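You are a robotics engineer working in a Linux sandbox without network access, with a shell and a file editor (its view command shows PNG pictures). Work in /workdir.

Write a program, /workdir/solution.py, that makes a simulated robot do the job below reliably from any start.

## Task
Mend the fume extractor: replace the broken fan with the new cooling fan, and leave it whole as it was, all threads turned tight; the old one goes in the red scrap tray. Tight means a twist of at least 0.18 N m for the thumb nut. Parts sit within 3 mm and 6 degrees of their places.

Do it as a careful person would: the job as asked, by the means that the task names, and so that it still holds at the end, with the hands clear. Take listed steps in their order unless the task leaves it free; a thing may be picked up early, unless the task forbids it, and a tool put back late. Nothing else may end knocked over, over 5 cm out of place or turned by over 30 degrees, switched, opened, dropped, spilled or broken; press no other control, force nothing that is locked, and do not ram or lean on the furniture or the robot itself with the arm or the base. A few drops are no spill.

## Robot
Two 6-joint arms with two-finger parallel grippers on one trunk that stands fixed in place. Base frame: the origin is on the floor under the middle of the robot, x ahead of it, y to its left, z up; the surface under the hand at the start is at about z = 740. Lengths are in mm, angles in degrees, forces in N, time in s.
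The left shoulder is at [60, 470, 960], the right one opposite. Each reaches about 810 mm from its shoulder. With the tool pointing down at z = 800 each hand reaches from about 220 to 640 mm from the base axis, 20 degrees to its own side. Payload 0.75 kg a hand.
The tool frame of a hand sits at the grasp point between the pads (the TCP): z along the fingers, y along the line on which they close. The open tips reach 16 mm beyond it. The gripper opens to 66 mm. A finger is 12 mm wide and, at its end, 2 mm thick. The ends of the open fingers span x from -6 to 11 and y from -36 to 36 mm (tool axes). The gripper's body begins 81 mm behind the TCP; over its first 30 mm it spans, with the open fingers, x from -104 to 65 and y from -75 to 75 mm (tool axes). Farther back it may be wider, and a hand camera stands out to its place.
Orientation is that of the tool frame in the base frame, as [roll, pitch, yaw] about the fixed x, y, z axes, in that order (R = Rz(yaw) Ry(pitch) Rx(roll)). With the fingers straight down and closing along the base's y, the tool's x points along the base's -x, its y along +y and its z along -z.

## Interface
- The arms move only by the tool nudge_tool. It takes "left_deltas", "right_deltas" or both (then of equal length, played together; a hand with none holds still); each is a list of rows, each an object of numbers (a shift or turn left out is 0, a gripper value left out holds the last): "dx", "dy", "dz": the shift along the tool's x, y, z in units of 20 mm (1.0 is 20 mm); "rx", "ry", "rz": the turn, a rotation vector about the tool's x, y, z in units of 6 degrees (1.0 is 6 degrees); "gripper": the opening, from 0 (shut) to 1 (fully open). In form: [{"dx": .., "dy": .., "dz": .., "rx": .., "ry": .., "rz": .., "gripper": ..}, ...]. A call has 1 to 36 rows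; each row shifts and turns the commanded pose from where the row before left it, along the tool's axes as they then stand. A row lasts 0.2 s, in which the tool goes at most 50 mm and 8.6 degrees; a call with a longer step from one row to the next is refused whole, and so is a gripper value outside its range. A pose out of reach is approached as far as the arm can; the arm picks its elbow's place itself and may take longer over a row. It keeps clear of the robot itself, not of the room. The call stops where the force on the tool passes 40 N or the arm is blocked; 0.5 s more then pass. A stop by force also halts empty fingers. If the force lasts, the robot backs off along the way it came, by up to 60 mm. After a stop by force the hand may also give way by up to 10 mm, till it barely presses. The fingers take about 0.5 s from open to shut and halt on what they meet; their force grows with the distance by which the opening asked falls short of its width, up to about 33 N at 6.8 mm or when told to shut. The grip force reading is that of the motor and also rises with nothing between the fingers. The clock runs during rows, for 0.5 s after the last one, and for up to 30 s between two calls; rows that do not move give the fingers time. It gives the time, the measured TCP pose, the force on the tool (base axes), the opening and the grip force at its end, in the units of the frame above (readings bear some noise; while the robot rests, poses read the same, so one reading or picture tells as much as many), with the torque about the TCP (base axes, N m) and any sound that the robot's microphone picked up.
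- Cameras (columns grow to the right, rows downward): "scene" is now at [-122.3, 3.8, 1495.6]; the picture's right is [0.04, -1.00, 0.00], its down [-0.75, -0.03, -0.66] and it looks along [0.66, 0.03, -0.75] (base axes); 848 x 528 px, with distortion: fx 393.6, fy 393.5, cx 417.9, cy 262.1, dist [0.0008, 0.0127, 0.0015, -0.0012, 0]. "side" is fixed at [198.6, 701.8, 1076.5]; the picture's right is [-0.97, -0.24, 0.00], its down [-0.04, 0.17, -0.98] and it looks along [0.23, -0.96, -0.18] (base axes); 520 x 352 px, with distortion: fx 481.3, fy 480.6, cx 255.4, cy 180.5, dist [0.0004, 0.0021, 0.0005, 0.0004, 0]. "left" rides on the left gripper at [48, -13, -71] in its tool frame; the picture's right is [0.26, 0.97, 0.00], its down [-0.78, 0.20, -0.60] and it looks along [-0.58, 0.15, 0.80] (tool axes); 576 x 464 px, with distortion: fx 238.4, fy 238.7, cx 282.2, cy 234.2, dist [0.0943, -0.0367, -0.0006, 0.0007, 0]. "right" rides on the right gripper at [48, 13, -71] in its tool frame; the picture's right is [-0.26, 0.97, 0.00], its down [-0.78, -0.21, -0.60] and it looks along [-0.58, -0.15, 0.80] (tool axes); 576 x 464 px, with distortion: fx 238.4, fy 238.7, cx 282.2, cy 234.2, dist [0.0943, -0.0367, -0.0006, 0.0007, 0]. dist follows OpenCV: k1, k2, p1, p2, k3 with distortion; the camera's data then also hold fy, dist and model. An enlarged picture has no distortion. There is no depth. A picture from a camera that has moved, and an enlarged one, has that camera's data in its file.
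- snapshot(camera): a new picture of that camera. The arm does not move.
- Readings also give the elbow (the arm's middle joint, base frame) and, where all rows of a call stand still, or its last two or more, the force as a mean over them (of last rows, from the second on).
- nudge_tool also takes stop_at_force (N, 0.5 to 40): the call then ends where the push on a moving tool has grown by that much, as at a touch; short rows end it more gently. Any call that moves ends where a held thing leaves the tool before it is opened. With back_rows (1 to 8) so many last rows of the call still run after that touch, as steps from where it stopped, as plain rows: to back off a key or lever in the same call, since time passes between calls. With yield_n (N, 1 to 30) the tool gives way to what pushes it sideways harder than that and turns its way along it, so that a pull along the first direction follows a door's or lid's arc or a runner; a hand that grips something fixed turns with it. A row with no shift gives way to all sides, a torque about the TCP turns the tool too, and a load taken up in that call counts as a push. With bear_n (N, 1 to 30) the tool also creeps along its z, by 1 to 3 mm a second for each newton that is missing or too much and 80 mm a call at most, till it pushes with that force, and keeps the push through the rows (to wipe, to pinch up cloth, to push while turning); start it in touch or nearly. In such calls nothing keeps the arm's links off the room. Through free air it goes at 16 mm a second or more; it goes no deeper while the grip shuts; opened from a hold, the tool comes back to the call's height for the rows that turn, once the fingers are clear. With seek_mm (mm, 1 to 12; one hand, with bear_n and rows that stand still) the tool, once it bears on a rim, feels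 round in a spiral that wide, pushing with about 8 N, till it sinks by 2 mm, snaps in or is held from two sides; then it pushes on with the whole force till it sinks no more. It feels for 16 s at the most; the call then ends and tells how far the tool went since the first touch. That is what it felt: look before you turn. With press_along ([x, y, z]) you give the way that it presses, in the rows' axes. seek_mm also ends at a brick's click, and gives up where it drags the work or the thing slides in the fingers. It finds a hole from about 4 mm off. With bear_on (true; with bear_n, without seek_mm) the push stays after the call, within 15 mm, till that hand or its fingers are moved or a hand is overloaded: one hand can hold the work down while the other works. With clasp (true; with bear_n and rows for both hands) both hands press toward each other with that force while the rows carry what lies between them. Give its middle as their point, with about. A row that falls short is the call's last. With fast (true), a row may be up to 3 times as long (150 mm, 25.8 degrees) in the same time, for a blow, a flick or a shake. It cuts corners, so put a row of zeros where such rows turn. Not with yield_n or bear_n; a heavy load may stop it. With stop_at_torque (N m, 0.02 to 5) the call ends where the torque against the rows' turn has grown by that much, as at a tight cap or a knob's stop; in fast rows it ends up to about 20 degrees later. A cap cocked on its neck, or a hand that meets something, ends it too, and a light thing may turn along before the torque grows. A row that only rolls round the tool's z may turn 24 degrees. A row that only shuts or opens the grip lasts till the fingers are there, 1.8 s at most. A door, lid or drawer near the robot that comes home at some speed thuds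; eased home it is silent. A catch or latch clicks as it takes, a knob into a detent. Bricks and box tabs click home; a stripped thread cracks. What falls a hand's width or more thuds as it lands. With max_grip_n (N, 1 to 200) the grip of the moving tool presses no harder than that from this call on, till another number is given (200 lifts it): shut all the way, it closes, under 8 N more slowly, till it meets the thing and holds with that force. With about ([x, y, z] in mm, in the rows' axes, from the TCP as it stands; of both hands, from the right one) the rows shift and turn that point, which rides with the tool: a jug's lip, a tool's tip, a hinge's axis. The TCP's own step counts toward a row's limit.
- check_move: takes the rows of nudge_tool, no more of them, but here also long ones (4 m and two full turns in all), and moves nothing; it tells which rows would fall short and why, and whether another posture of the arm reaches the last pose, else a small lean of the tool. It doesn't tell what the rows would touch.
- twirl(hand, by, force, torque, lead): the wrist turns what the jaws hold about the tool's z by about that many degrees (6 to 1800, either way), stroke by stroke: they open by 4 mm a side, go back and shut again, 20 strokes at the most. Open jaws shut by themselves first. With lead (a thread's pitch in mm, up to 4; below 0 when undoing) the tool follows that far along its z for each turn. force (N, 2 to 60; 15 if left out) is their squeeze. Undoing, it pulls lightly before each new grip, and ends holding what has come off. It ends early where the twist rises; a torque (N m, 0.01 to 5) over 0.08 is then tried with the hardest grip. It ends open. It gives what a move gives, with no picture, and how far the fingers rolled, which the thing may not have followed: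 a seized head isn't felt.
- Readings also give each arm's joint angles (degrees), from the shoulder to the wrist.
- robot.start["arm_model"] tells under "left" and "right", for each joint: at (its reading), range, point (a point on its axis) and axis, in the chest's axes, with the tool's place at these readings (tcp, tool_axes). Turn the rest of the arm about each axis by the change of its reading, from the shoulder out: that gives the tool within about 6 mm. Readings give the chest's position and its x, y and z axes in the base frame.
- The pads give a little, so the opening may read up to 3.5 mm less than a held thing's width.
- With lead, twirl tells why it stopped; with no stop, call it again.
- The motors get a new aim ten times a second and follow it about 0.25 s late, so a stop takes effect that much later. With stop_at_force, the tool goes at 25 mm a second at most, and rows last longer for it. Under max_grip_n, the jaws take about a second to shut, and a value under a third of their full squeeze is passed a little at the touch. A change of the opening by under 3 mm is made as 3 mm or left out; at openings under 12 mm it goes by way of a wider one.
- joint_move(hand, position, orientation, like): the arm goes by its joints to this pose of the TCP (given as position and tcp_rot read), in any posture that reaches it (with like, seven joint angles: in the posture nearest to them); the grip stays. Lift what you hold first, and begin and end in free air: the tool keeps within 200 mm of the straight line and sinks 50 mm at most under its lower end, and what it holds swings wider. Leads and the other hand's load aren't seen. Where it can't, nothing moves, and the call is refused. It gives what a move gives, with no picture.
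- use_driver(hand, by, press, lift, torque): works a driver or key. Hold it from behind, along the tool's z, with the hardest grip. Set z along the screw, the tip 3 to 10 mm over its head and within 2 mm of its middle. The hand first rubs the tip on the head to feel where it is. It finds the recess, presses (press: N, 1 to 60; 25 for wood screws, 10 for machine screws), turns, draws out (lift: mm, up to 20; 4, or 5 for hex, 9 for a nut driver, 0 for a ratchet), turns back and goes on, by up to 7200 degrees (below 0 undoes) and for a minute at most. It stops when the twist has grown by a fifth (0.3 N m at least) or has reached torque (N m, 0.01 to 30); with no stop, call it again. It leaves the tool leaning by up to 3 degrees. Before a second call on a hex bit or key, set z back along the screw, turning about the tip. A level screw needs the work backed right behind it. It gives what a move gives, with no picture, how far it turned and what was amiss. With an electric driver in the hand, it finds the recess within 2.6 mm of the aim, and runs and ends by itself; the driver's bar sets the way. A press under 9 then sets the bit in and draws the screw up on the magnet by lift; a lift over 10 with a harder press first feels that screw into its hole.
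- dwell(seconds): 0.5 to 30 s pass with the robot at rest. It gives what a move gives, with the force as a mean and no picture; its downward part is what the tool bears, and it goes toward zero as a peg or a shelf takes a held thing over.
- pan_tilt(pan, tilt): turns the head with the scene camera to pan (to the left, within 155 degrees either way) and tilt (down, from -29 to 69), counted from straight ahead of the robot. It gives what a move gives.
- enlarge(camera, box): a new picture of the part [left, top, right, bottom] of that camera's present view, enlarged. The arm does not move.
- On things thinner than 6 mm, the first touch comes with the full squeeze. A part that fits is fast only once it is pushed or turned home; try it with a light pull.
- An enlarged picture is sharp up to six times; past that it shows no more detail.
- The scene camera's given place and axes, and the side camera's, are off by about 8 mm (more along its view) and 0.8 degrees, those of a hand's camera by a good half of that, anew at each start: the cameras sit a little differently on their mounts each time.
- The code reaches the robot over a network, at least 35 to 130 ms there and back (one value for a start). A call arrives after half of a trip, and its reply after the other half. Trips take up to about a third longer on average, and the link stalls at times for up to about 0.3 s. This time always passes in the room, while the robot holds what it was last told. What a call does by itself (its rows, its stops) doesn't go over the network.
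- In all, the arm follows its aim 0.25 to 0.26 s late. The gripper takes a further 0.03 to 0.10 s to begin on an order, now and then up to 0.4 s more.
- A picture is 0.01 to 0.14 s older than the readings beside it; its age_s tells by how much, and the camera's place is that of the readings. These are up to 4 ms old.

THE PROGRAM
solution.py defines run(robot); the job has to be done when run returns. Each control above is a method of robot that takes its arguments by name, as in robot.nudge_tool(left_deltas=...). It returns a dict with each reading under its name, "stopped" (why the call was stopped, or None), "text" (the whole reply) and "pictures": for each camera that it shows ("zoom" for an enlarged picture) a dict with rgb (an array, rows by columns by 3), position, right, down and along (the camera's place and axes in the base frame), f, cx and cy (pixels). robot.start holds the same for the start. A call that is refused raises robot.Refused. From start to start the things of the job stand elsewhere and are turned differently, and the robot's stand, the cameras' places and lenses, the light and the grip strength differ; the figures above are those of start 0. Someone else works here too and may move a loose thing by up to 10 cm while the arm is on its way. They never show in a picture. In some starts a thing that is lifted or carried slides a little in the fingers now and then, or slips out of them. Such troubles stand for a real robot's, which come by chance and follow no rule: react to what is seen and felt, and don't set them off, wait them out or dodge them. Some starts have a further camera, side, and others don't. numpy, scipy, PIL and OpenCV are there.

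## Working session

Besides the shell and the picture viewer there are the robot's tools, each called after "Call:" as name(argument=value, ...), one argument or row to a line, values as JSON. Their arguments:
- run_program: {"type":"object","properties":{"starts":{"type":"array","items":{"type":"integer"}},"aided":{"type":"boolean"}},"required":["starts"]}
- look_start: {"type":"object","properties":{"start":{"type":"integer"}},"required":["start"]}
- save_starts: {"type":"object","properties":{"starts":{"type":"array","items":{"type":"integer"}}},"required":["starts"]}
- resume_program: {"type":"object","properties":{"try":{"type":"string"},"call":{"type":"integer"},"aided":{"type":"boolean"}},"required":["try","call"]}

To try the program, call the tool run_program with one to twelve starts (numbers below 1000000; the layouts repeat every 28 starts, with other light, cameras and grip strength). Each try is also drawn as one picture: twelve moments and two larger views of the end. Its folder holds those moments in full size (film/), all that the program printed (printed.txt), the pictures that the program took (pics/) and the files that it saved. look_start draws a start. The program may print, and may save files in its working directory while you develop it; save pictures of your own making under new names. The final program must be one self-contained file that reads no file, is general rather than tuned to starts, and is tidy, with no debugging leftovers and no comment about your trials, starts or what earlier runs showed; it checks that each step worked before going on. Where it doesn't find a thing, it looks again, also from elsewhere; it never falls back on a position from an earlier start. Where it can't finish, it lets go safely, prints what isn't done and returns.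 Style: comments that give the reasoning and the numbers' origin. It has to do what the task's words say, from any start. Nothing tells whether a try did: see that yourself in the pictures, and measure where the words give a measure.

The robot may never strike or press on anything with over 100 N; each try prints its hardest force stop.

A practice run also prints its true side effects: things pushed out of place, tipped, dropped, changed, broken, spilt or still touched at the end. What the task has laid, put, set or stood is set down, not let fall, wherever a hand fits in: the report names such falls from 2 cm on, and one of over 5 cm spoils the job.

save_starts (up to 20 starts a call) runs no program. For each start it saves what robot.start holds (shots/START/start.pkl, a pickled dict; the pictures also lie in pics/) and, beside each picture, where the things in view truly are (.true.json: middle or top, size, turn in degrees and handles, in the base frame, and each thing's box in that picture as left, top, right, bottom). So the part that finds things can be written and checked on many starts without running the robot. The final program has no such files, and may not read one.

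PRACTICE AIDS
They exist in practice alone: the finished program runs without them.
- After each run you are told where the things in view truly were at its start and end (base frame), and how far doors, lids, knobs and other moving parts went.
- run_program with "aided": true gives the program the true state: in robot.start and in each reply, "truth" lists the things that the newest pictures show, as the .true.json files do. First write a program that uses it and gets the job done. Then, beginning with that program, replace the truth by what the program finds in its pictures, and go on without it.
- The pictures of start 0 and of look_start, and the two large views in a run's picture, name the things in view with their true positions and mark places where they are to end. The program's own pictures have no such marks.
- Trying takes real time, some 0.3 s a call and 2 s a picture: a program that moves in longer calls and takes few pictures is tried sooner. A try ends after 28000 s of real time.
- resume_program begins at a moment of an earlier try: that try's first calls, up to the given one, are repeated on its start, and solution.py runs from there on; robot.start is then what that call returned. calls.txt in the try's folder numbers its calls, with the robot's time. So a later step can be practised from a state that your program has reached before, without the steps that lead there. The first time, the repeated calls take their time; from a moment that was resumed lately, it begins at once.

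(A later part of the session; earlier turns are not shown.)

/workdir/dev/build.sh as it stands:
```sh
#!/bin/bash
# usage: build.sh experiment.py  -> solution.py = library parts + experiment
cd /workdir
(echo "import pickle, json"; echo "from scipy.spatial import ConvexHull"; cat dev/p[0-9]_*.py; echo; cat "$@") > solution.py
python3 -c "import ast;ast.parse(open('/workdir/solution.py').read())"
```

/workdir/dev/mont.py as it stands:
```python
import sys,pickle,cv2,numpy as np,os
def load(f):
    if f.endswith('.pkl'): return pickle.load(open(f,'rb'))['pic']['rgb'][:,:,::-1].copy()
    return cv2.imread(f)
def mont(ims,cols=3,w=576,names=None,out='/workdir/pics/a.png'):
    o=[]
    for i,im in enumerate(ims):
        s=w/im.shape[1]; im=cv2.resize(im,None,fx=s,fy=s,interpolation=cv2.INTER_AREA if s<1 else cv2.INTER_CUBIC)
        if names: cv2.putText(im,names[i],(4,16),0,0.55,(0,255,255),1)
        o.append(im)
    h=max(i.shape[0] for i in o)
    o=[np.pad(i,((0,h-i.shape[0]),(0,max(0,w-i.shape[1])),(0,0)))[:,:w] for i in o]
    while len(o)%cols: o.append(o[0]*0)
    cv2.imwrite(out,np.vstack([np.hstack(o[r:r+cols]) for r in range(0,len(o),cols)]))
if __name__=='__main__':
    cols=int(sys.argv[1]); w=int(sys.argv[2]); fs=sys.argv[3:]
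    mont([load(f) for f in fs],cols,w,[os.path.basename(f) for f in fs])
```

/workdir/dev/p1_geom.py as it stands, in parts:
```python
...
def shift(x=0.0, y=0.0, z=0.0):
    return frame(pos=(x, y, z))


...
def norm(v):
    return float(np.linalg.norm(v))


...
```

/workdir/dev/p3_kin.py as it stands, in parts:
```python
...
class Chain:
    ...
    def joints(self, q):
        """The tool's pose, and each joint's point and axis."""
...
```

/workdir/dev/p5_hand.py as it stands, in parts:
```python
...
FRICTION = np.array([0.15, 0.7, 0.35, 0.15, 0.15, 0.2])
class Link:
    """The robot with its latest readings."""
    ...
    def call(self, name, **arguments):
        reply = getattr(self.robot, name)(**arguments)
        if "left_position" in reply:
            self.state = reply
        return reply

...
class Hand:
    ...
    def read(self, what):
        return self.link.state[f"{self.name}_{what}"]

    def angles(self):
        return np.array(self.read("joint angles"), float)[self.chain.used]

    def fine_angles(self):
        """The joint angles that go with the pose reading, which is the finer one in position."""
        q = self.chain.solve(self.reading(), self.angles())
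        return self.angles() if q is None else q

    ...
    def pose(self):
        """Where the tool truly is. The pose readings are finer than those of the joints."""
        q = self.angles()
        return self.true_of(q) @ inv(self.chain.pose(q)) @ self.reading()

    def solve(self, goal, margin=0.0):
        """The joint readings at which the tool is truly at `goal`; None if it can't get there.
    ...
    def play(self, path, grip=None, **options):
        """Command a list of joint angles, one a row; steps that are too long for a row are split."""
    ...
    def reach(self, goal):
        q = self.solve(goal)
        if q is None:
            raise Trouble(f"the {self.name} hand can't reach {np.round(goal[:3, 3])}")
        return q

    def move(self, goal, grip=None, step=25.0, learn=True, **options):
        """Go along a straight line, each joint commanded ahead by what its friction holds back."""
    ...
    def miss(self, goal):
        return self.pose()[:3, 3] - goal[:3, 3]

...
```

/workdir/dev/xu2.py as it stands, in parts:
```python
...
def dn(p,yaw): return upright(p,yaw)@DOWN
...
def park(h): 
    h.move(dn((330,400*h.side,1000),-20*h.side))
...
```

Call:
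resume_program(
  try="runs/017_start20",
  call=243,
  aided=true,
)

```text
start 20: the program ran to its end; ended at 375 s after 63 calls; force stops 0; side effects: fx fan new is still touched; fx shroud is still touched; picture: runs/018_start20/film.png
truly, at the start (base frame, mm): fume extractor base middle [405.0, 4.0, 797.0], turned -105.0 degrees; cooling fan middle [332.0, -156.0, 758.0], turned 112.0 degrees; fan shroud middle [405.0, 4.0, 800.0], turned -105.0 degrees; carbon filter middle [405.0, 4.0, 818.0], turned -105.0 degrees; intake grille middle [405.0, 4.0, 830.0], turned -105.0 degrees; thumb nut middle [421.0, 67.0, 842.0], turned -105.0 degrees; thumb nut middle [389.0, -59.0, 842.0], turned -105.0 degrees; red scrap tray top [393.0, -320.0, 752.0], turned 175.0 degrees; grey parts board middle [439.0, -53.0, 744.0], turned -88.0 degrees; red scrap tray middle [393.0, -320.0, 763.0], turned 175.0 degrees; fume extractor leaflet middle [715.0, -40.0, 873.0], turned -90.0 degrees
truly, at the end (base frame, mm): fume extractor base middle [403.0, 2.0, 797.0], turned -105.0 degrees; cooling fan middle [410.0, 27.0, 798.0], turned -105.0 degrees; cooling fan middle [395.0, -23.0, 809.0], turned 165.0 degrees; fan shroud middle [430.0, 206.0, 767.0], turned -105.0 degrees; carbon filter middle [430.0, 206.0, 785.0], turned -105.0 degrees; intake grille middle [430.0, 206.0, 797.0], turned -105.0 degrees; thumb nut middle [344.0, 194.0, 755.0], turned -113.0 degrees; thumb nut middle [474.0, -181.0, 755.0], turned -95.0 degrees; broken fan middle [384.0, -318.0, 762.0], turned 174.0 degrees; red scrap tray top [393.0, -320.0, 752.0], turned 175.0 degrees; grey parts board middle [439.0, -53.0, 744.0], turned -88.0 degrees; red scrap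 tray middle [393.0, -320.0, 763.0], turned 175.0 degrees; fume extractor leaflet middle [715.0, -40.0, 873.0], turned -90.0 degrees; orange cloth middle [654.0, 427.0, 766.0], its own corners [[540.0, 469.0, 741.0], [680.0, 443.0, 741.0], [796.0, 349.0, 741.0], [598.0, 468.0, 800.0]], 19% lying open
  look right 0.86 [ 4.   -0.78 -0.19 -0.51 -0.09  0.67] err [ 0.02  0.12 -0.59  1.57  1.84  0.4 ] [ 5.14 -5.28 -0.82]
  look right 0.88 [ 0.06  0.03 -0.16 -0.18  0.05 -0.06] err [ 0.03  0.09 -0.47  1.62  1.69  0.36] [ 5.45 -5.41 -0.46]
miss [0.54 0.67 1.38]
shut 328.6 [332.1, -150.5, 770.8] [-179.5, 2.1, -156.7] F [0.8, 1.0, -0.2] T [-0.05, 0.08, -0.05] gap 48.8 31.8 None []
(0.72, 0.88) [-3.51 -7.66 78.77  2.47 -1.82  0.35] [ 0.62 -0.12 23.02 -0.04  0.33 -0.09]
(0.84, 0.97) [-3.14 -0.75 27.58 -0.62  0.55 -0.1 ]
(0.84, 0.94) [-2.98  0.45 14.22 -0.25  0.27 -0.1 ]
CHECKPOINT fanhover 256
offset (0, 0)
   (0.84, 0.94) [ 0.06 -0.73  8.96 -0.26  0.19 -0.1 ]
   (0.82, 0.95) [ 0.1  -0.13  7.61 -0.2   0.   -0.12]
  IN (0.77, 0.85) [-0.63  0.7   0.44  0.21  0.13  0.05] [-5.2, -6.8, 6.9] [('cooling fan', [396.0, -23.0, 798.0], 165.0, 1)]
offset (-1, 0)
   (0.8, 0.94) [-1.05  1.13  5.86  0.03 -0.19  0.06]
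   (0.77, 0.92) [-2.37 -0.14  7.02  0.04  0.12  0.04]
   (0.76, 0.91) [-2.25 -0.27  7.12  0.    0.05  0.03]
  IN (0.77, 0.85) [-0.37  0.46  0.33 -0.1  -0.04 -0.16] [-2.6, -2.1, 7.0] [('cooling fan', [396.0, -23.0, 798.0], 165.0, 1)]
offset (0, 1)
   (0.84, 0.94) [ 0.61  0.78  7.56 -0.17 -0.17 -0.11]
   (0.83, 0.94) [ 0.85  0.68  9.61 -0.15 -0.06 -0.14]
   (0.8, 0.95) [ 1.1   1.14  9.62  0.33 -0.21  0.44]
  IN (0.77, 0.85) [-0.35  0.39  0.09 -0.39  0.1   0.14] [-2.1, -3.4, 5.8] [('cooling fan', [396.0, -23.0, 798.0], 165.0, 0)]
offset (0, -1)
   (0.8, 0.93) [-0.55  0.3   7.84 -0.05 -0.06  0.01]
   (0.84, 0.93) [-0.36 -0.95  8.45  0.05 -0.06  0.08]
  IN (0.77, 0.85) [ 0.08 -0.29  0.23 -0.04 -0.03  0.01] [0.8, 1.2, 11.0] [('cooling fan', [397.0, -23.0, 798.0], 165.0, 1)]
offset (-1.5, 1.5)
   (0.78, 0.92) [-2.87 -0.1   6.28  0.02  0.08 -0.01]
   (0.82, 0.94) [-1.48  2.49  6.95 -0.13  0.06  0.01]
   (0.83, 0.92) [-0.8   0.24  8.91  0.05 -0.4   0.04]
  IN (0.76, 0.84) [-0.69  0.69  0.19 -0.18 -0.04  0.04] [-1.4, -0.7, 6.3] [('cooling fan', [396.0, -23.0, 798.0], 165.0, 0)]
offset (0, 2)
   (0.85, 0.93) [ 1.35  0.33 11.01 -0.41 -0.5  -0.03]
   (0.82, 0.93) [-0.86  2.3   6.41 -0.28  0.29  0.08]
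   (0.83, 0.94) [ 0.17  2.14  7.38 -0.24  0.02  0.13]
  IN (0.84, 0.94) [ 1.19  2.1   6.21  0.02 -0.27 -0.41] [-2.0, -1.3, 12.9] [('cooling fan', [395.0, -21.0, 804.0], 164.0, 1)]
```

```bash
cd /workdir && cat $(ls -d runs/* | tail -1)/printed.txt | cut -c1-220
```

```text
  look right 0.86 [ 4.   -0.78 -0.19 -0.51 -0.09  0.67] err [ 0.02  0.12 -0.59  1.57  1.84  0.4 ] [ 5.14 -5.28 -0.82]
  look right 0.88 [ 0.06  0.03 -0.16 -0.18  0.05 -0.06] err [ 0.03  0.09 -0.47  1.62  1.69  0.36] [ 5.45 -5.41 -0.46]
miss [0.54 0.67 1.38]
shut 328.6 [332.1, -150.5, 770.8] [-179.5, 2.1, -156.7] F [0.8, 1.0, -0.2] T [-0.05, 0.08, -0.05] gap 48.8 31.8 None []
(0.72, 0.88) [-3.51 -7.66 78.77  2.47 -1.82  0.35] [ 0.62 -0.12 23.02 -0.04  0.33 -0.09]
(0.84, 0.97) [-3.14 -0.75 27.58 -0.62  0.55 -0.1 ]
(0.84, 0.94) [-2.98  0.45 14.22 -0.25  0.27 -0.1 ]
CHECKPOINT fanhover 256
offset (0, 0)
   (0.84, 0.94) [ 0.06 -0.73  8.96 -0.26  0.19 -0.1 ]
   (0.82, 0.95) [ 0.1  -0.13  7.61 -0.2   0.   -0.12]
  IN (0.77, 0.85) [-0.63  0.7   0.44  0.21  0.13  0.05] [-5.2, -6.8, 6.9] [('cooling fan', [396.0, -23.0, 798.0], 165.0, 1)]
offset (-1, 0)
   (0.8, 0.94) [-1.05  1.13  5.86  0.03 -0.19  0.06]
   (0.77, 0.92) [-2.37 -0.14  7.02  0.04  0.12  0.04]
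   (0.76, 0.91) [-2.25 -0.27  7.12  0.    0.05  0.03]
  IN (0.77, 0.85) [-0.37  0.46  0.33 -0.1  -0.04 -0.16] [-2.6, -2.1, 7.0] [('cooling fan', [396.0, -23.0, 798.0], 165.0, 1)]
offset (0, 1)
   (0.84, 0.94) [ 0.61  0.78  7.56 -0.17 -0.17 -0.11]
   (0.83, 0.94) [ 0.85  0.68  9.61 -0.15 -0.06 -0.14]
   (0.8, 0.95) [ 1.1   1.14  9.62  0.33 -0.21  0.44]
  IN (0.77, 0.85) [-0.35  0.39  0.09 -0.39  0.1   0.14] [-2.1, -3.4, 5.8] [('cooling fan', [396.0, -23.0, 798.0], 165.0, 0)]
offset (0, -1)
   (0.8, 0.93) [-0.55  0.3   7.84 -0.05 -0.06  0.01]
   (0.84, 0.93) [-0.36 -0.95  8.45  0.05 -0.06  0.08]
  IN (0.77, 0.85) [ 0.08 -0.29  0.23 -0.04 -0.03  0.01] [0.8, 1.2, 11.0] [('cooling fan', [397.0, -23.0, 798.0], 165.0, 1)]
offset (-1.5, 1.5)
   (0.78, 0.92) [-2.87 -0.1   6.28  0.02  0.08 -0.01]
   (0.82, 0.94) [-1.48  2.49  6.95 -0.13  0.06  0.01]
   (0.83, 0.92) [-0.8   0.24  8.91  0.05 -0.4   0.04]
  IN (0.76, 0.84) [-0.69  0.69  0.19 -0.18 -0.04  0.04] [-1.4, -0.7, 6.3] [('cooling fan', [396.0, -23.0, 798.0], 165.0, 0)]
offset (0, 2)
   (0.85, 0.93) [ 1.35  0.33 11.01 -0.41 -0.5  -0.03]
   (0.82, 0.93) [-0.86  2.3   6.41 -0.28  0.29  0.08]
   (0.83, 0.94) [ 0.17  2.14  7.38 -0.24  0.02  0.13]
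  IN (0.84, 0.94) [ 1.19  2.1   6.21  0.02 -0.27 -0.41] [-2.0, -1.3, 12.9] [('cooling fan', [395.0, -21.0, 804.0], 164.0, 1)]
```

```bash
cd /workdir && cat > dev/e5.py <<'EOF'
LOG=[]
def wrist_step(h,G):
    q=h.fine_angles(); T,p,a=h.chain.joints(q); J=np.cross(a,T[:3,3]-p).T[:2,3:5]
    d=np.zeros(6); d[3:5]=np.degrees(np.linalg.solve(J,-h.miss(G)[:2])); return q,d
def A(h,G):
    h.move(G,learn=False)
def dith(amp,n):
    def f(h,G,first):
        q,d=wrist_step(h,G)
        base=q+h.sag+d
        if not first: base[3:5]=h.aim[3:5]+d[3:5]*0.9
        h.play([base+np.array([0,0,0,1,1,0])*amp*a*(-1)**k for k,a in enumerate(np.linspace(1,0,n))])
    return f
def ffw(h,G,first):
    q,d=wrist_step(h,G); h.play([q+h.sag+d+np.clip(d/.08,-1,1)*.15]*2)
def full(h,G,first):
    end=h.reach(G)+h.sag
    if not first: end=h.aim+0.8*(h.reach(G)-h.fine_angles())
    h.play([end+np.array([.4,1.3,-.9,.5,.5,.4])*a*(-1)**k for k,a in enumerate(np.linspace(1,0,9))])
V=dict(ff=lambda h,G,first:A(h,G),ffw=ffw,d5=dith(.5,5),d7=dith(.7,7),full=full)
def run(robot):
    L=Link(robot); l=Hand(L,'left'); r=Hand(L,'right'); rng=np.random.default_rng(0)
    r.move(dn((330,-400,1000),0))
    h=l
    for P in ((420,40,890),(400,180,890)):
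      for name,f in V.items():
        R=[]
        for k in range(6):
            G=dn(np.array(P)+rng.normal(0,3,3),-40); h.sag=np.array([0,-.4,.1,0,0,0.]); h.drag=FRICTION.copy()
            h.move(shift(*rng.normal(0,3,2),14)@G,learn=False); s=h.fine_angles(); h.move(G,step=5,learn=False); m=[h.miss(G)]
            LOG.append((s,h.reach(G),h.aim.copy(),h.fine_angles()))
            G=shift(*rng.normal(0,.7,2))@G
            for i in range(2): f(h,G,i==0); m.append(h.miss(G))
            R.append(m)
        R=np.array(R); print(P,name,'lateral',np.sqrt((R[:,:,:2]**2).sum(2).mean(0)),'max',np.linalg.norm(R[:,:,:2],axis=2).max(0),'z',np.sqrt((R[:,:,2]**2).mean(0)))
    pickle.dump(LOG,open('log.pkl','wb'))
EOF
dev/build.sh dev/xu2.py dev/e5.py
```

```text
(no output)
```

Call:
run_program(
  starts=[20,4],
  aided=true,
)

```text
start 20: the program ran to its end; ended at 338 s after 241 calls; force stops 0; side effects: none; picture: runs/019_start20/film.png
truly, at the start (base frame, mm): fume extractor base middle [405.0, 4.0, 797.0], turned -105.0 degrees; cooling fan middle [332.0, -156.0, 758.0], turned 112.0 degrees; fan shroud middle [405.0, 4.0, 800.0], turned -105.0 degrees; carbon filter middle [405.0, 4.0, 818.0], turned -105.0 degrees; intake grille middle [405.0, 4.0, 830.0], turned -105.0 degrees; thumb nut middle [421.0, 67.0, 842.0], turned -105.0 degrees; thumb nut middle [389.0, -59.0, 842.0], turned -105.0 degrees; red scrap tray top [393.0, -320.0, 752.0], turned 175.0 degrees; grey parts board middle [439.0, -53.0, 744.0], turned -88.0 degrees; red scrap tray middle [393.0, -320.0, 763.0], turned 175.0 degrees; fume extractor leaflet middle [715.0, -40.0, 873.0], turned -90.0 degrees
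truly, at the end (base frame, mm): fume extractor base middle [405.0, 4.0, 797.0], turned -105.0 degrees; cooling fan middle [332.0, -156.0, 758.0], turned 112.0 degrees; fan shroud middle [405.0, 4.0, 800.0], turned -105.0 degrees; carbon filter middle [405.0, 4.0, 818.0], turned -105.0 degrees; intake grille middle [405.0, 4.0, 830.0], turned -105.0 degrees; thumb nut middle [421.0, 67.0, 842.0], turned -105.0 degrees; thumb nut middle [389.0, -59.0, 842.0], turned -105.0 degrees; red scrap tray top [393.0, -320.0, 752.0], turned 175.0 degrees; red scrap tray middle [393.0, -320.0, 763.0], turned 175.0 degrees; grey parts board middle [439.0, -53.0, 744.0], turned -88.0 degrees; orange cloth middle [654.0, 427.0, 766.0], its own corners [[540.0, 469.0, 741.0], [680.0, 443.0, 741.0], [796.0, 349.0, 741.0], [598.0, 468.0, 800.0]], 19% lying open; fume extractor leaflet middle [715.0, -40.0, 873.0], turned -90.0 degrees
(420, 40, 890) ff lateral [0.9  1.19 0.63] max [1.39 2.1  1.37] z [1.91 1.76 1.63]
(420, 40, 890) ffw lateral [0.95 0.72 0.4 ] max [1.86 1.18 0.57] z [2.22 1.7  3.  ]
(420, 40, 890) d5 lateral [1.17 1.16 3.43] max [1.51 1.66 4.44] z [2.42 4.06 6.69]
(420, 40, 890) d7 lateral [1.39 1.07 2.25] max [1.87 1.22 2.94] z [3.73 4.79 7.44]
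(420, 40, 890) full lateral [1.14 1.43 1.05] max [1.58 1.89 1.89] z [3.33 4.58 3.72]
(400, 180, 890) ff lateral [1.47 1.27 0.97] max [1.88 2.27 1.8 ] z [0.39 0.16 0.36]
(400, 180, 890) ffw lateral [1.63 0.58 0.54] max [2.16 0.84 1.02] z [0.33 0.31 0.4 ]
(400, 180, 890) d5 lateral [1.63 0.59 1.16] max [2.2  1.13 2.04] z [0.59 0.66 1.  ]
(400, 180, 890) d7 lateral [1.76 0.71 1.15] max [2.5  1.04 1.48] z [1.27 1.77 2.13]
(400, 180, 890) full lateral [1.34 1.06 1.07] max [1.81 1.34 1.75] z [0.97 2.96 1.63]

start 4: the program ran to its end; ended at 350 s after 241 calls; force stops 0; side effects: none; picture: runs/019_start4/film.png
truly, at the start (base frame, mm): fume extractor base middle [387.0, -53.0, 797.0], turned -92.0 degrees; cooling fan middle [288.0, -14.0, 758.0], turned 161.0 degrees; fan shroud middle [387.0, -53.0, 800.0], turned -92.0 degrees; carbon filter middle [387.0, -53.0, 818.0], turned -92.0 degrees; intake grille middle [387.0, -53.0, 830.0], turned -92.0 degrees; thumb nut middle [389.0, 12.0, 842.0], turned -92.0 degrees; thumb nut middle [385.0, -118.0, 842.0], turned -92.0 degrees; red scrap tray top [352.0, -285.0, 752.0], turned -13.0 degrees; red scrap tray middle [352.0, -285.0, 763.0], turned -13.0 degrees; grey parts board middle [391.0, -81.0, 744.0], turned -88.0 degrees; fume extractor leaflet middle [665.0, -40.0, 873.0], turned -90.0 degrees
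truly, at the end (base frame, mm): fume extractor base middle [387.0, -53.0, 797.0], turned -92.0 degrees; cooling fan middle [288.0, -14.0, 758.0], turned 161.0 degrees; fan shroud middle [387.0, -53.0, 800.0], turned -92.0 degrees; carbon filter middle [387.0, -53.0, 818.0], turned -92.0 degrees; intake grille middle [387.0, -53.0, 830.0], turned -92.0 degrees; thumb nut middle [389.0, 12.0, 842.0], turned -92.0 degrees; thumb nut middle [385.0, -118.0, 842.0], turned -92.0 degrees; red scrap tray top [352.0, -285.0, 752.0], turned -13.0 degrees; red scrap tray middle [352.0, -285.0, 763.0], turned -13.0 degrees; grey parts board middle [391.0, -81.0, 744.0], turned -88.0 degrees; orange cloth middle [604.0, 427.0, 766.0], its own corners [[490.0, 469.0, 741.0], [630.0, 443.0, 741.0], [746.0, 349.0, 741.0], [548.0, 468.0, 800.0]], 19% lying open; fume extractor leaflet middle [665.0, -40.0, 873.0], turned -90.0 degrees
(420, 40, 890) ff lateral [1.03 0.65 0.67] max [1.78 0.81 0.95] z [2.63 2.84 2.68]
(420, 40, 890) ffw lateral [1.14 1.25 0.54] max [1.51 2.06 1.07] z [2.52 3.72 4.3 ]
(420, 40, 890) d5 lateral [1.51 0.57 1.47] max [2.71 0.8  2.63] z [2.99 2.2  2.07]
(420, 40, 890) d7 lateral [0.94 0.73 2.14] max [1.14 1.28 3.19] z [2.75 3.05 3.98]
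(420, 40, 890) full lateral [1.32 1.37 0.95] max [2.05 2.19 1.7 ] z [3.83 5.07 1.45]
(400, 180, 890) ff lateral [1.13 0.7  0.51] max [1.32 1.17 0.86] z [0.5  0.81 0.3 ]
(400, 180, 890) ffw lateral [1.06 1.04 0.57] max [1.72 1.54 1.02] z [1.03 0.89 0.99]
(400, 180, 890) d5 lateral [1.3  0.7  1.39] max [1.83 1.05 2.2 ] z [0.97 1.09 1.07]
(400, 180, 890) d7 lateral [1.49 0.69 1.08] max [2.46 0.98 1.72] z [0.79 0.69 0.8 ]
(400, 180, 890) full lateral [1.21 0.74 0.98] max [2.32 1.27 1.82] z [1.26 2.77 1.19]
```

```bash
cd /workdir && cat > dev/e5.py <<'EOF'
LOG=[]
def run(robot):
    L=Link(robot); l=Hand(L,'left'); r=Hand(L,'right'); rng=np.random.default_rng(0)
    park(r)
    for h in (l,r):
      for R in (300,400,480,540,575):
        for z in (870,900):
            b=np.radians(rng.uniform(25,45))*-h.side
            G=dn((60+R*np.cos(b),470*h.side+R*np.sin(b),z),rng.uniform(-90,90)); h.move(G,learn=False); q=h.reach(G)
            for s in (1,-1,1):
                d=np.array([1,1.5,1.5,1,1,1])*s*np.array([1,1,-1,1,1,1])
                a=h.aim.copy(); e=q+d
                h.play(list(np.linspace(a,e,5)[1:])+[e]); LOG.append((h.name,R,z,np.sign(d),h.aim.copy(),h.fine_angles(),h.chain.joints(q)[1]))
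      park(h)
    pickle.dump(LOG,open('log.pkl','wb'))
EOF
dev/build.sh dev/xu2.py dev/e5.py
```

```text
(no output)
```

Call:
run_program(
  starts=[20,4,0],
  aided=true,
)

```text
start 20: the program ran to its end; ended at 164 s after 83 calls; force stops 0; side effects: none; picture: runs/020_start20/film.png
truly, at the start (base frame, mm): fume extractor base middle [405.0, 4.0, 797.0], turned -105.0 degrees; cooling fan middle [332.0, -156.0, 758.0], turned 112.0 degrees; fan shroud middle [405.0, 4.0, 800.0], turned -105.0 degrees; carbon filter middle [405.0, 4.0, 818.0], turned -105.0 degrees; intake grille middle [405.0, 4.0, 830.0], turned -105.0 degrees; thumb nut middle [421.0, 67.0, 842.0], turned -105.0 degrees; thumb nut middle [389.0, -59.0, 842.0], turned -105.0 degrees; red scrap tray top [393.0, -320.0, 752.0], turned 175.0 degrees; grey parts board middle [439.0, -53.0, 744.0], turned -88.0 degrees; red scrap tray middle [393.0, -320.0, 763.0], turned 175.0 degrees; fume extractor leaflet middle [715.0, -40.0, 873.0], turned -90.0 degrees
truly, at the end (base frame, mm): fume extractor base middle [405.0, 4.0, 797.0], turned -105.0 degrees; cooling fan middle [332.0, -156.0, 758.0], turned 112.0 degrees; fan shroud middle [405.0, 4.0, 800.0], turned -105.0 degrees; carbon filter middle [405.0, 4.0, 818.0], turned -105.0 degrees; intake grille middle [405.0, 4.0, 830.0], turned -105.0 degrees; thumb nut middle [421.0, 67.0, 842.0], turned -105.0 degrees; thumb nut middle [389.0, -59.0, 842.0], turned -105.0 degrees; red scrap tray top [393.0, -320.0, 752.0], turned 175.0 degrees; red scrap tray middle [393.0, -320.0, 763.0], turned 175.0 degrees; orange cloth middle [654.0, 427.0, 766.0], its own corners [[540.0, 469.0, 741.0], [680.0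, 443.0, 741.0], [796.0, 349.0, 741.0], [598.0, 468.0, 800.0]], 19% lying open; grey parts board middle [439.0, -53.0, 744.0], turned -88.0 degrees

start 4: the program ran to its end; ended at 168 s after 83 calls; force stops 0; side effects: none; picture: runs/020_start4/film.png
truly, at the start (base frame, mm): fume extractor base middle [387.0, -53.0, 797.0], turned -92.0 degrees; cooling fan middle [288.0, -14.0, 758.0], turned 161.0 degrees; fan shroud middle [387.0, -53.0, 800.0], turned -92.0 degrees; carbon filter middle [387.0, -53.0, 818.0], turned -92.0 degrees; intake grille middle [387.0, -53.0, 830.0], turned -92.0 degrees; thumb nut middle [389.0, 12.0, 842.0], turned -92.0 degrees; thumb nut middle [385.0, -118.0, 842.0], turned -92.0 degrees; red scrap tray top [352.0, -285.0, 752.0], turned -13.0 degrees; red scrap tray middle [352.0, -285.0, 763.0], turned -13.0 degrees; grey parts board middle [391.0, -81.0, 744.0], turned -88.0 degrees; fume extractor leaflet middle [665.0, -40.0, 873.0], turned -90.0 degrees
truly, at the end (base frame, mm): fume extractor base middle [387.0, -53.0, 797.0], turned -92.0 degrees; cooling fan middle [288.0, -14.0, 758.0], turned 161.0 degrees; fan shroud middle [387.0, -53.0, 800.0], turned -92.0 degrees; carbon filter middle [387.0, -53.0, 818.0], turned -92.0 degrees; intake grille middle [387.0, -53.0, 830.0], turned -92.0 degrees; thumb nut middle [389.0, 12.0, 842.0], turned -92.0 degrees; thumb nut middle [385.0, -118.0, 842.0], turned -92.0 degrees; red scrap tray top [352.0, -285.0, 752.0], turned -13.0 degrees; red scrap tray middle [352.0, -285.0, 763.0], turned -13.0 degrees; orange cloth middle [604.0, 427.0, 766.0], its own corners [[490.0, 469.0, 741.0], [630.0, 443.0, 741.0], [746.0, 349.0, 741.0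], [548.0, 468.0, 800.0]], 19% lying open; grey parts board middle [391.0, -81.0, 744.0], turned -88.0 degrees

start 0: the program ran to its end; ended at 165 s after 83 calls; force stops 0; side effects: none; picture: runs/020_start0/film.png
truly, at the start (base frame, mm): fume extractor base middle [479.0, 77.0, 797.0], turned -127.0 degrees; cooling fan middle [346.0, -87.0, 758.0], turned 75.0 degrees; fan shroud middle [479.0, 77.0, 800.0], turned -127.0 degrees; carbon filter middle [479.0, 77.0, 818.0], turned -127.0 degrees; intake grille middle [479.0, 77.0, 830.0], turned -127.0 degrees; thumb nut middle [519.0, 129.0, 842.0], turned -127.0 degrees; thumb nut middle [440.0, 26.0, 842.0], turned -127.0 degrees; red scrap tray top [501.0, -282.0, 752.0], turned -91.0 degrees; red scrap tray middle [501.0, -282.0, 763.0], turned -91.0 degrees; grey parts board middle [445.0, -37.0, 744.0], turned -91.0 degrees; fume extractor leaflet middle [715.0, -40.0, 873.0], turned -90.0 degrees
truly, at the end (base frame, mm): fume extractor base middle [479.0, 77.0, 797.0], turned -127.0 degrees; cooling fan middle [346.0, -87.0, 758.0], turned 75.0 degrees; fan shroud middle [479.0, 77.0, 800.0], turned -127.0 degrees; carbon filter middle [479.0, 77.0, 818.0], turned -127.0 degrees; intake grille middle [479.0, 77.0, 830.0], turned -127.0 degrees; thumb nut middle [519.0, 129.0, 842.0], turned -127.0 degrees; thumb nut middle [440.0, 26.0, 842.0], turned -127.0 degrees; red scrap tray top [501.0, -282.0, 752.0], turned -91.0 degrees; red scrap tray middle [501.0, -282.0, 763.0], turned -91.0 degrees; orange cloth middle [654.0, 427.0, 766.0], its own corners [[540.0, 469.0, 741.0], [680.0, 443.0, 741.0], [796.0, 349.0, 741.0], [598.0, 468.0, 800.0]], 19% lying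 open
```

```bash
cd /workdir && cat > dev/t7.py <<'EOF'
exec(open('/workdir/dev/lib.py').read())
for f in sorted(glob.glob('runs/020*/log.pkl')):
    G=pickle.load(open(f,'rb')); print(f)
    for hand in ('left','right'):
        for R in (300,400,480,540,575):
            g=[x for i,x in enumerate(G) if x[0]==hand and x[1]==R and i%3]
            lag=np.array([x[4]-x[5] for x in g]); s=np.array([x[3] for x in g])
            print(hand[0],R,'sag',lag.mean(0),'drag',(lag*s).mean(0))
EOF
python3 dev/t7.py
```

```text
runs/020_start0/log.pkl
l 300 sag [ 0.   -0.04 -0.13 -0.43  0.23  0.24] drag [ 0.11  0.45  0.35  0.29  0.18 -0.05]
l 400 sag [-0.03 -0.13 -0.02 -0.24 -0.01  0.14] drag [ 0.09  0.64  0.3   0.14  0.16 -0.03]
l 480 sag [-0.12 -0.13 -0.21 -0.29  0.09 -0.06] drag [0.13 0.78 0.32 0.31 0.18 0.12]
l 540 sag [-0.09 -0.61  0.16 -0.13 -0.07 -0.12] drag [0.13 1.05 0.64 0.19 0.36 0.11]
l 575 sag [ 0.03 -0.79  0.41 -0.23 -0.27  0.01] drag [0.14 0.91 0.23 0.09 0.22 0.04]
r 300 sag [ 0.02 -0.05 -0.1  -0.21  0.15  0.22] drag [ 0.05  0.54  0.51  0.26  0.26 -0.02]
r 400 sag [-0.01 -0.23  0.15 -0.06 -0.13  0.01] drag [ 0.04  0.66  0.45  0.32  0.28 -0.13]
r 480 sag [-0.02 -0.47  0.07 -0.06 -0.08 -0.1 ] drag [0.15 0.78 0.41 0.06 0.26 0.19]
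r 540 sag [-0.1  -0.61  0.24 -0.11 -0.15 -0.07] drag [0.03 1.01 0.65 0.27 0.36 0.15]
r 575 sag [ 0.   -0.82  0.72 -0.07 -0.44 -0.  ] drag [0.09 0.89 0.44 0.18 0.28 0.  ]
runs/020_start20/log.pkl
l 300 sag [ 0.22  0.01 -0.11 -0.54  0.21  0.62] drag [ 0.03  0.5   0.39  0.36  0.16 -0.13]
l 400 sag [ 0.06 -0.12 -0.08 -0.36  0.09  0.21] drag [ 0.1   0.83  0.53  0.24  0.22 -0.  ]
l 480 sag [ 0.02 -0.25 -0.17 -0.36  0.15  0.1 ] drag [0.15 0.88 0.51 0.08 0.29 0.28]
l 540 sag [ 0.01 -0.47  0.04 -0.32 -0.03  0.16] drag [0.14 0.85 0.38 0.03 0.15 0.2 ]
l 575 sag [ 0.04 -1.04  0.92 -0.43 -0.63 -0.04] drag [0.07 0.96 0.35 0.2  0.17 0.13]
r 300 sag [-0.07 -0.09 -0.09 -0.48  0.2   0.09] drag [0.15 0.6  0.42 0.18 0.24 0.04]
r 400 sag [-0.09 -0.39  0.08 -0.12 -0.03 -0.02] drag [0.15 0.68 0.29 0.23 0.15 0.05]
r 480 sag [-0.07 -0.55  0.12 -0.17 -0.09  0.09] drag [0.18 0.9  0.51 0.06 0.35 0.31]
r 540 sag [-0.11 -0.86  0.33 -0.29 -0.19 -0.02] drag [0.11 0.96 0.45 0.15 0.33 0.17]
r 575 sag [-0.13 -1.2   0.86 -0.19 -0.41 -0.18] drag [ 0.01  0.97  0.32  0.21  0.2  -0.02]
runs/020_start4/log.pkl
l 300 sag [ 0.16  0.06 -0.16 -0.59  0.18  0.57] drag [0.09 0.51 0.49 0.2  0.34 0.11]
l 400 sag [-0.08 -0.04 -0.02 -0.33 -0.04  0.14] drag [0.11 0.71 0.43 0.13 0.16 0.19]
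l 480 sag [ 0.02 -0.31  0.17 -0.4  -0.2   0.07] drag [0.14 0.86 0.43 0.16 0.15 0.18]
l 540 sag [ 0.04 -0.44  0.22 -0.23 -0.33  0.11] drag [0.09 0.92 0.42 0.14 0.14 0.15]
l 575 sag [ 0.09 -1.06  1.1  -0.35 -0.71  0.14] drag [0.02 1.19 0.71 0.26 0.33 0.08]
r 300 sag [ 0.02 -0.02  0.03 -0.17 -0.01  0.07] drag [ 0.09  0.56  0.43  0.18  0.23 -0.1 ]
r 400 sag [ 0.04 -0.28  0.16  0.17 -0.19 -0.15] drag [0.12 0.77 0.42 0.1  0.13 0.11]
r 480 sag [ 0.07 -0.6   0.46  0.03 -0.46 -0.05] drag [ 0.05  0.81  0.42  0.2   0.19 -0.06]
r 540 sag [ 0.08 -0.63  0.25 -0.14 -0.21  0.  ] drag [0.04 1.06 0.68 0.19 0.44 0.15]
r 575 sag [-0.02 -1.31  1.46  0.17 -0.93  0.02] drag [0.11 1.   0.48 0.13 0.31 0.03]
```

```bash
cd /workdir && cat > dev/e5.py <<'EOF'
LOG=[]
def rebase(h):
    q=h.angles(); P=h.chain.pose(q); t=h.link.state['time_s']
    h.link.call('joint_move',hand=h.name,position=P[:3,3].tolist(),orientation=Rotation.from_matrix(P[:3,:3]).as_euler('xyz',degrees=True).tolist(),like=list(map(float,h.read('joint angles'))))
    h.aim=q; print('rebase',h.link.state['time_s']-t,h.angles()-q,h.link.state['text'][-150:].replace('\n','|'))
def run(robot):
    L=Link(robot); l=Hand(L,'left'); r=Hand(L,'right'); rng=np.random.default_rng(0)
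    park(r)
    for h in (l,r):
      rebase(h)
      for R in (300,400,480,540,575):
        for z in (870,900):
            b=np.radians(rng.uniform(25,45))*-h.side
            G=dn((60+R*np.cos(b),470*h.side+R*np.sin(b),z),rng.uniform(-90,90)); h.move(G,learn=False); q=h.reach(G)
            for s in (1,-1,1):
                d=np.array([1,1.5,1.5,1,1,1])*s*np.array([1,1,-1,1,1,1])
                a=h.aim.copy(); e=q+d
                h.play(list(np.linspace(a,e,5)[1:])+[e]); LOG.append((h.name,R,z,np.sign(d),h.aim.copy(),h.fine_angles(),h.chain.joints(q)[1]))
      park(h)
    pickle.dump(LOG,open('log.pkl','wb'))
EOF
dev/build.sh dev/xu2.py dev/e5.py; sed -i 's/020/021/' dev/t7.py
```

```text
(no output)
```

Call:
run_program(
  starts=[20,4],
  aided=true,
)

```text
start 20: the program ran to its end; ended at 166 s after 85 calls; force stops 0; side effects: none; picture: runs/021_start20/film.png
truly, at the start (base frame, mm): fume extractor base middle [405.0, 4.0, 797.0], turned -105.0 degrees; cooling fan middle [332.0, -156.0, 758.0], turned 112.0 degrees; fan shroud middle [405.0, 4.0, 800.0], turned -105.0 degrees; carbon filter middle [405.0, 4.0, 818.0], turned -105.0 degrees; intake grille middle [405.0, 4.0, 830.0], turned -105.0 degrees; thumb nut middle [421.0, 67.0, 842.0], turned -105.0 degrees; thumb nut middle [389.0, -59.0, 842.0], turned -105.0 degrees; red scrap tray top [393.0, -320.0, 752.0], turned 175.0 degrees; grey parts board middle [439.0, -53.0, 744.0], turned -88.0 degrees; red scrap tray middle [393.0, -320.0, 763.0], turned 175.0 degrees; fume extractor leaflet middle [715.0, -40.0, 873.0], turned -90.0 degrees
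truly, at the end (base frame, mm): fume extractor base middle [405.0, 4.0, 797.0], turned -105.0 degrees; cooling fan middle [332.0, -156.0, 758.0], turned 112.0 degrees; fan shroud middle [405.0, 4.0, 800.0], turned -105.0 degrees; carbon filter middle [405.0, 4.0, 818.0], turned -105.0 degrees; intake grille middle [405.0, 4.0, 830.0], turned -105.0 degrees; thumb nut middle [421.0, 67.0, 842.0], turned -105.0 degrees; thumb nut middle [389.0, -59.0, 842.0], turned -105.0 degrees; red scrap tray top [393.0, -320.0, 752.0], turned 175.0 degrees; red scrap tray middle [393.0, -320.0, 763.0], turned 175.0 degrees; orange cloth middle [654.0, 427.0, 766.0], its own corners [[540.0, 469.0, 741.0], [680.0, 443.0, 741.0], [796.0, 349.0, 741.0], [598.0, 468.0, 800.0]], 19% lying open; grey parts board middle [439.0, -53.0, 744.0], turned -88.0 degrees
rebase 0.8000000000000003 [0.  0.3 0.  0.  0.  0. ] [43.0, -474.1, 1265.0]|chest position: [-0.1, -0.2, 960.0]|chest axes: [[1.0, 0.0, 0.0], [0.0, 1.0, 0.0], [0.0, 0.0, 1.0]]|head pan, tilt: [0.7, 58.9]
rebase 0.8000000000000114 [0.  0.2 0.  0.  0.  0. ] [42.1, -475.0, 1264.9]|chest position: [-0.1, -0.2, 960.0]|chest axes: [[1.0, 0.0, 0.0], [0.0, 1.0, 0.0], [0.0, 0.0, 1.0]]|head pan, tilt: [0.7, 58.9]

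start 4: the program ran to its end; ended at 170 s after 85 calls; force stops 0; side effects: none; picture: runs/021_start4/film.png
truly, at the start (base frame, mm): fume extractor base middle [387.0, -53.0, 797.0], turned -92.0 degrees; cooling fan middle [288.0, -14.0, 758.0], turned 161.0 degrees; fan shroud middle [387.0, -53.0, 800.0], turned -92.0 degrees; carbon filter middle [387.0, -53.0, 818.0], turned -92.0 degrees; intake grille middle [387.0, -53.0, 830.0], turned -92.0 degrees; thumb nut middle [389.0, 12.0, 842.0], turned -92.0 degrees; thumb nut middle [385.0, -118.0, 842.0], turned -92.0 degrees; red scrap tray top [352.0, -285.0, 752.0], turned -13.0 degrees; red scrap tray middle [352.0, -285.0, 763.0], turned -13.0 degrees; grey parts board middle [391.0, -81.0, 744.0], turned -88.0 degrees; fume extractor leaflet middle [665.0, -40.0, 873.0], turned -90.0 degrees
truly, at the end (base frame, mm): fume extractor base middle [387.0, -53.0, 797.0], turned -92.0 degrees; cooling fan middle [288.0, -14.0, 758.0], turned 161.0 degrees; fan shroud middle [387.0, -53.0, 800.0], turned -92.0 degrees; carbon filter middle [387.0, -53.0, 818.0], turned -92.0 degrees; intake grille middle [387.0, -53.0, 830.0], turned -92.0 degrees; thumb nut middle [389.0, 12.0, 842.0], turned -92.0 degrees; thumb nut middle [385.0, -118.0, 842.0], turned -92.0 degrees; red scrap tray top [352.0, -285.0, 752.0], turned -13.0 degrees; red scrap tray middle [352.0, -285.0, 763.0], turned -13.0 degrees; orange cloth middle [604.0, 427.0, 766.0], its own corners [[490.0, 469.0, 741.0], [630.0, 443.0, 741.0], [746.0, 349.0, 741.0], [548.0, 468.0, 800.0]], 19% lying open; grey parts board middle [391.0, -81.0, 744.0], turned -88.0 degrees
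rebase 0.8999999999999999 [ 0.   0.3  0.1  0.  -0.1  0. ] 42.0, -474.9, 1265.2]|chest position: [-0.1, -0.1, 959.9]|chest axes: [[1.0, 0.0, 0.0], [0.0, 1.0, 0.0], [0.0, 0.0, 1.0]]|head pan, tilt: [-7.2, 56.4]
rebase 0.7999999999999972 [ 0.   0.1  0.1  0.   0.  -0.1] 40.1, -475.0, 1264.9]|chest position: [-0.1, -0.1, 959.9]|chest axes: [[1.0, 0.0, 0.0], [0.0, 1.0, 0.0], [0.0, 0.0, 1.0]]|head pan, tilt: [-7.2, 56.4]
```

```bash
cd /workdir && python3 dev/t7.py
```

```text
runs/021_start20/log.pkl
l 300 sag [ 0.01 -0.62 -0.37  0.14 -0.02  0.02] drag [0.14 0.51 0.4  0.21 0.23 0.07]
l 400 sag [ 0.02 -0.99 -0.19  0.01 -0.27 -0.01] drag [0.12 0.72 0.43 0.19 0.15 0.06]
l 480 sag [ 0.03 -1.16 -0.32 -0.01 -0.17 -0.03] drag [0.08 0.85 0.43 0.09 0.17 0.11]
l 540 sag [ 0.05 -1.23 -0.54 -0.1   0.05 -0.07] drag [0.11 0.96 0.5  0.14 0.29 0.12]
l 575 sag [-0.01 -1.24 -0.7   0.02  0.07 -0.16] drag [0.11 1.17 0.76 0.11 0.41 0.22]
r 300 sag [-0.1  -0.74 -0.32  0.09 -0.04 -0.17] drag [0.15 0.63 0.45 0.17 0.3  0.16]
r 400 sag [-0.02 -1.09 -0.22  0.07 -0.1  -0.14] drag [0.16 0.68 0.34 0.2  0.19 0.08]
r 480 sag [-0.01 -1.26 -0.24  0.03 -0.07  0.03] drag [0.11 0.84 0.38 0.2  0.19 0.11]
r 540 sag [-0.04 -1.45 -0.15  0.07 -0.14 -0.1 ] drag [0.12 1.01 0.55 0.13 0.4  0.27]
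r 575 sag [-0.06 -1.7   0.03  0.02 -0.21 -0.12] drag [0.03 1.1  0.57 0.22 0.38 0.01]
runs/021_start4/log.pkl
l 300 sag [ 0.06 -0.67 -0.42  0.11  0.03  0.13] drag [ 0.04  0.48  0.47  0.32  0.3  -0.14]
l 400 sag [-0.04 -0.92 -0.42 -0.11 -0.   -0.01] drag [0.14 0.77 0.54 0.2  0.27 0.07]
l 480 sag [ 0.02 -1.16 -0.34 -0.1  -0.07  0.02] drag [0.14 0.81 0.41 0.17 0.14 0.17]
l 540 sag [-0.03 -1.12 -0.6  -0.04 -0.02 -0.08] drag [0.06 0.95 0.44 0.2  0.29 0.09]
l 575 sag [-0.01 -1.34 -0.43  0.   -0.1  -0.05] drag [0.11 1.16 0.74 0.15 0.38 0.17]
r 300 sag [-0.07 -0.8  -0.38  0.12  0.11 -0.13] drag [0.14 0.51 0.49 0.17 0.36 0.03]
r 400 sag [ 0.03 -1.07 -0.43  0.07  0.11 -0.04] drag [0.1  0.73 0.41 0.13 0.09 0.06]
r 480 sag [ 0.09 -1.25 -0.43 -0.05  0.11 -0.09] drag [0.11 0.92 0.61 0.15 0.43 0.13]
r 540 sag [ 0.03 -1.32 -0.55  0.02  0.12  0.01] drag [0.02 1.01 0.53 0.18 0.24 0.14]
r 575 sag [-0.03 -1.64 -0.13  0.07 -0.11 -0.08] drag [0.06 1.16 0.76 0.19 0.48 0.03]
```

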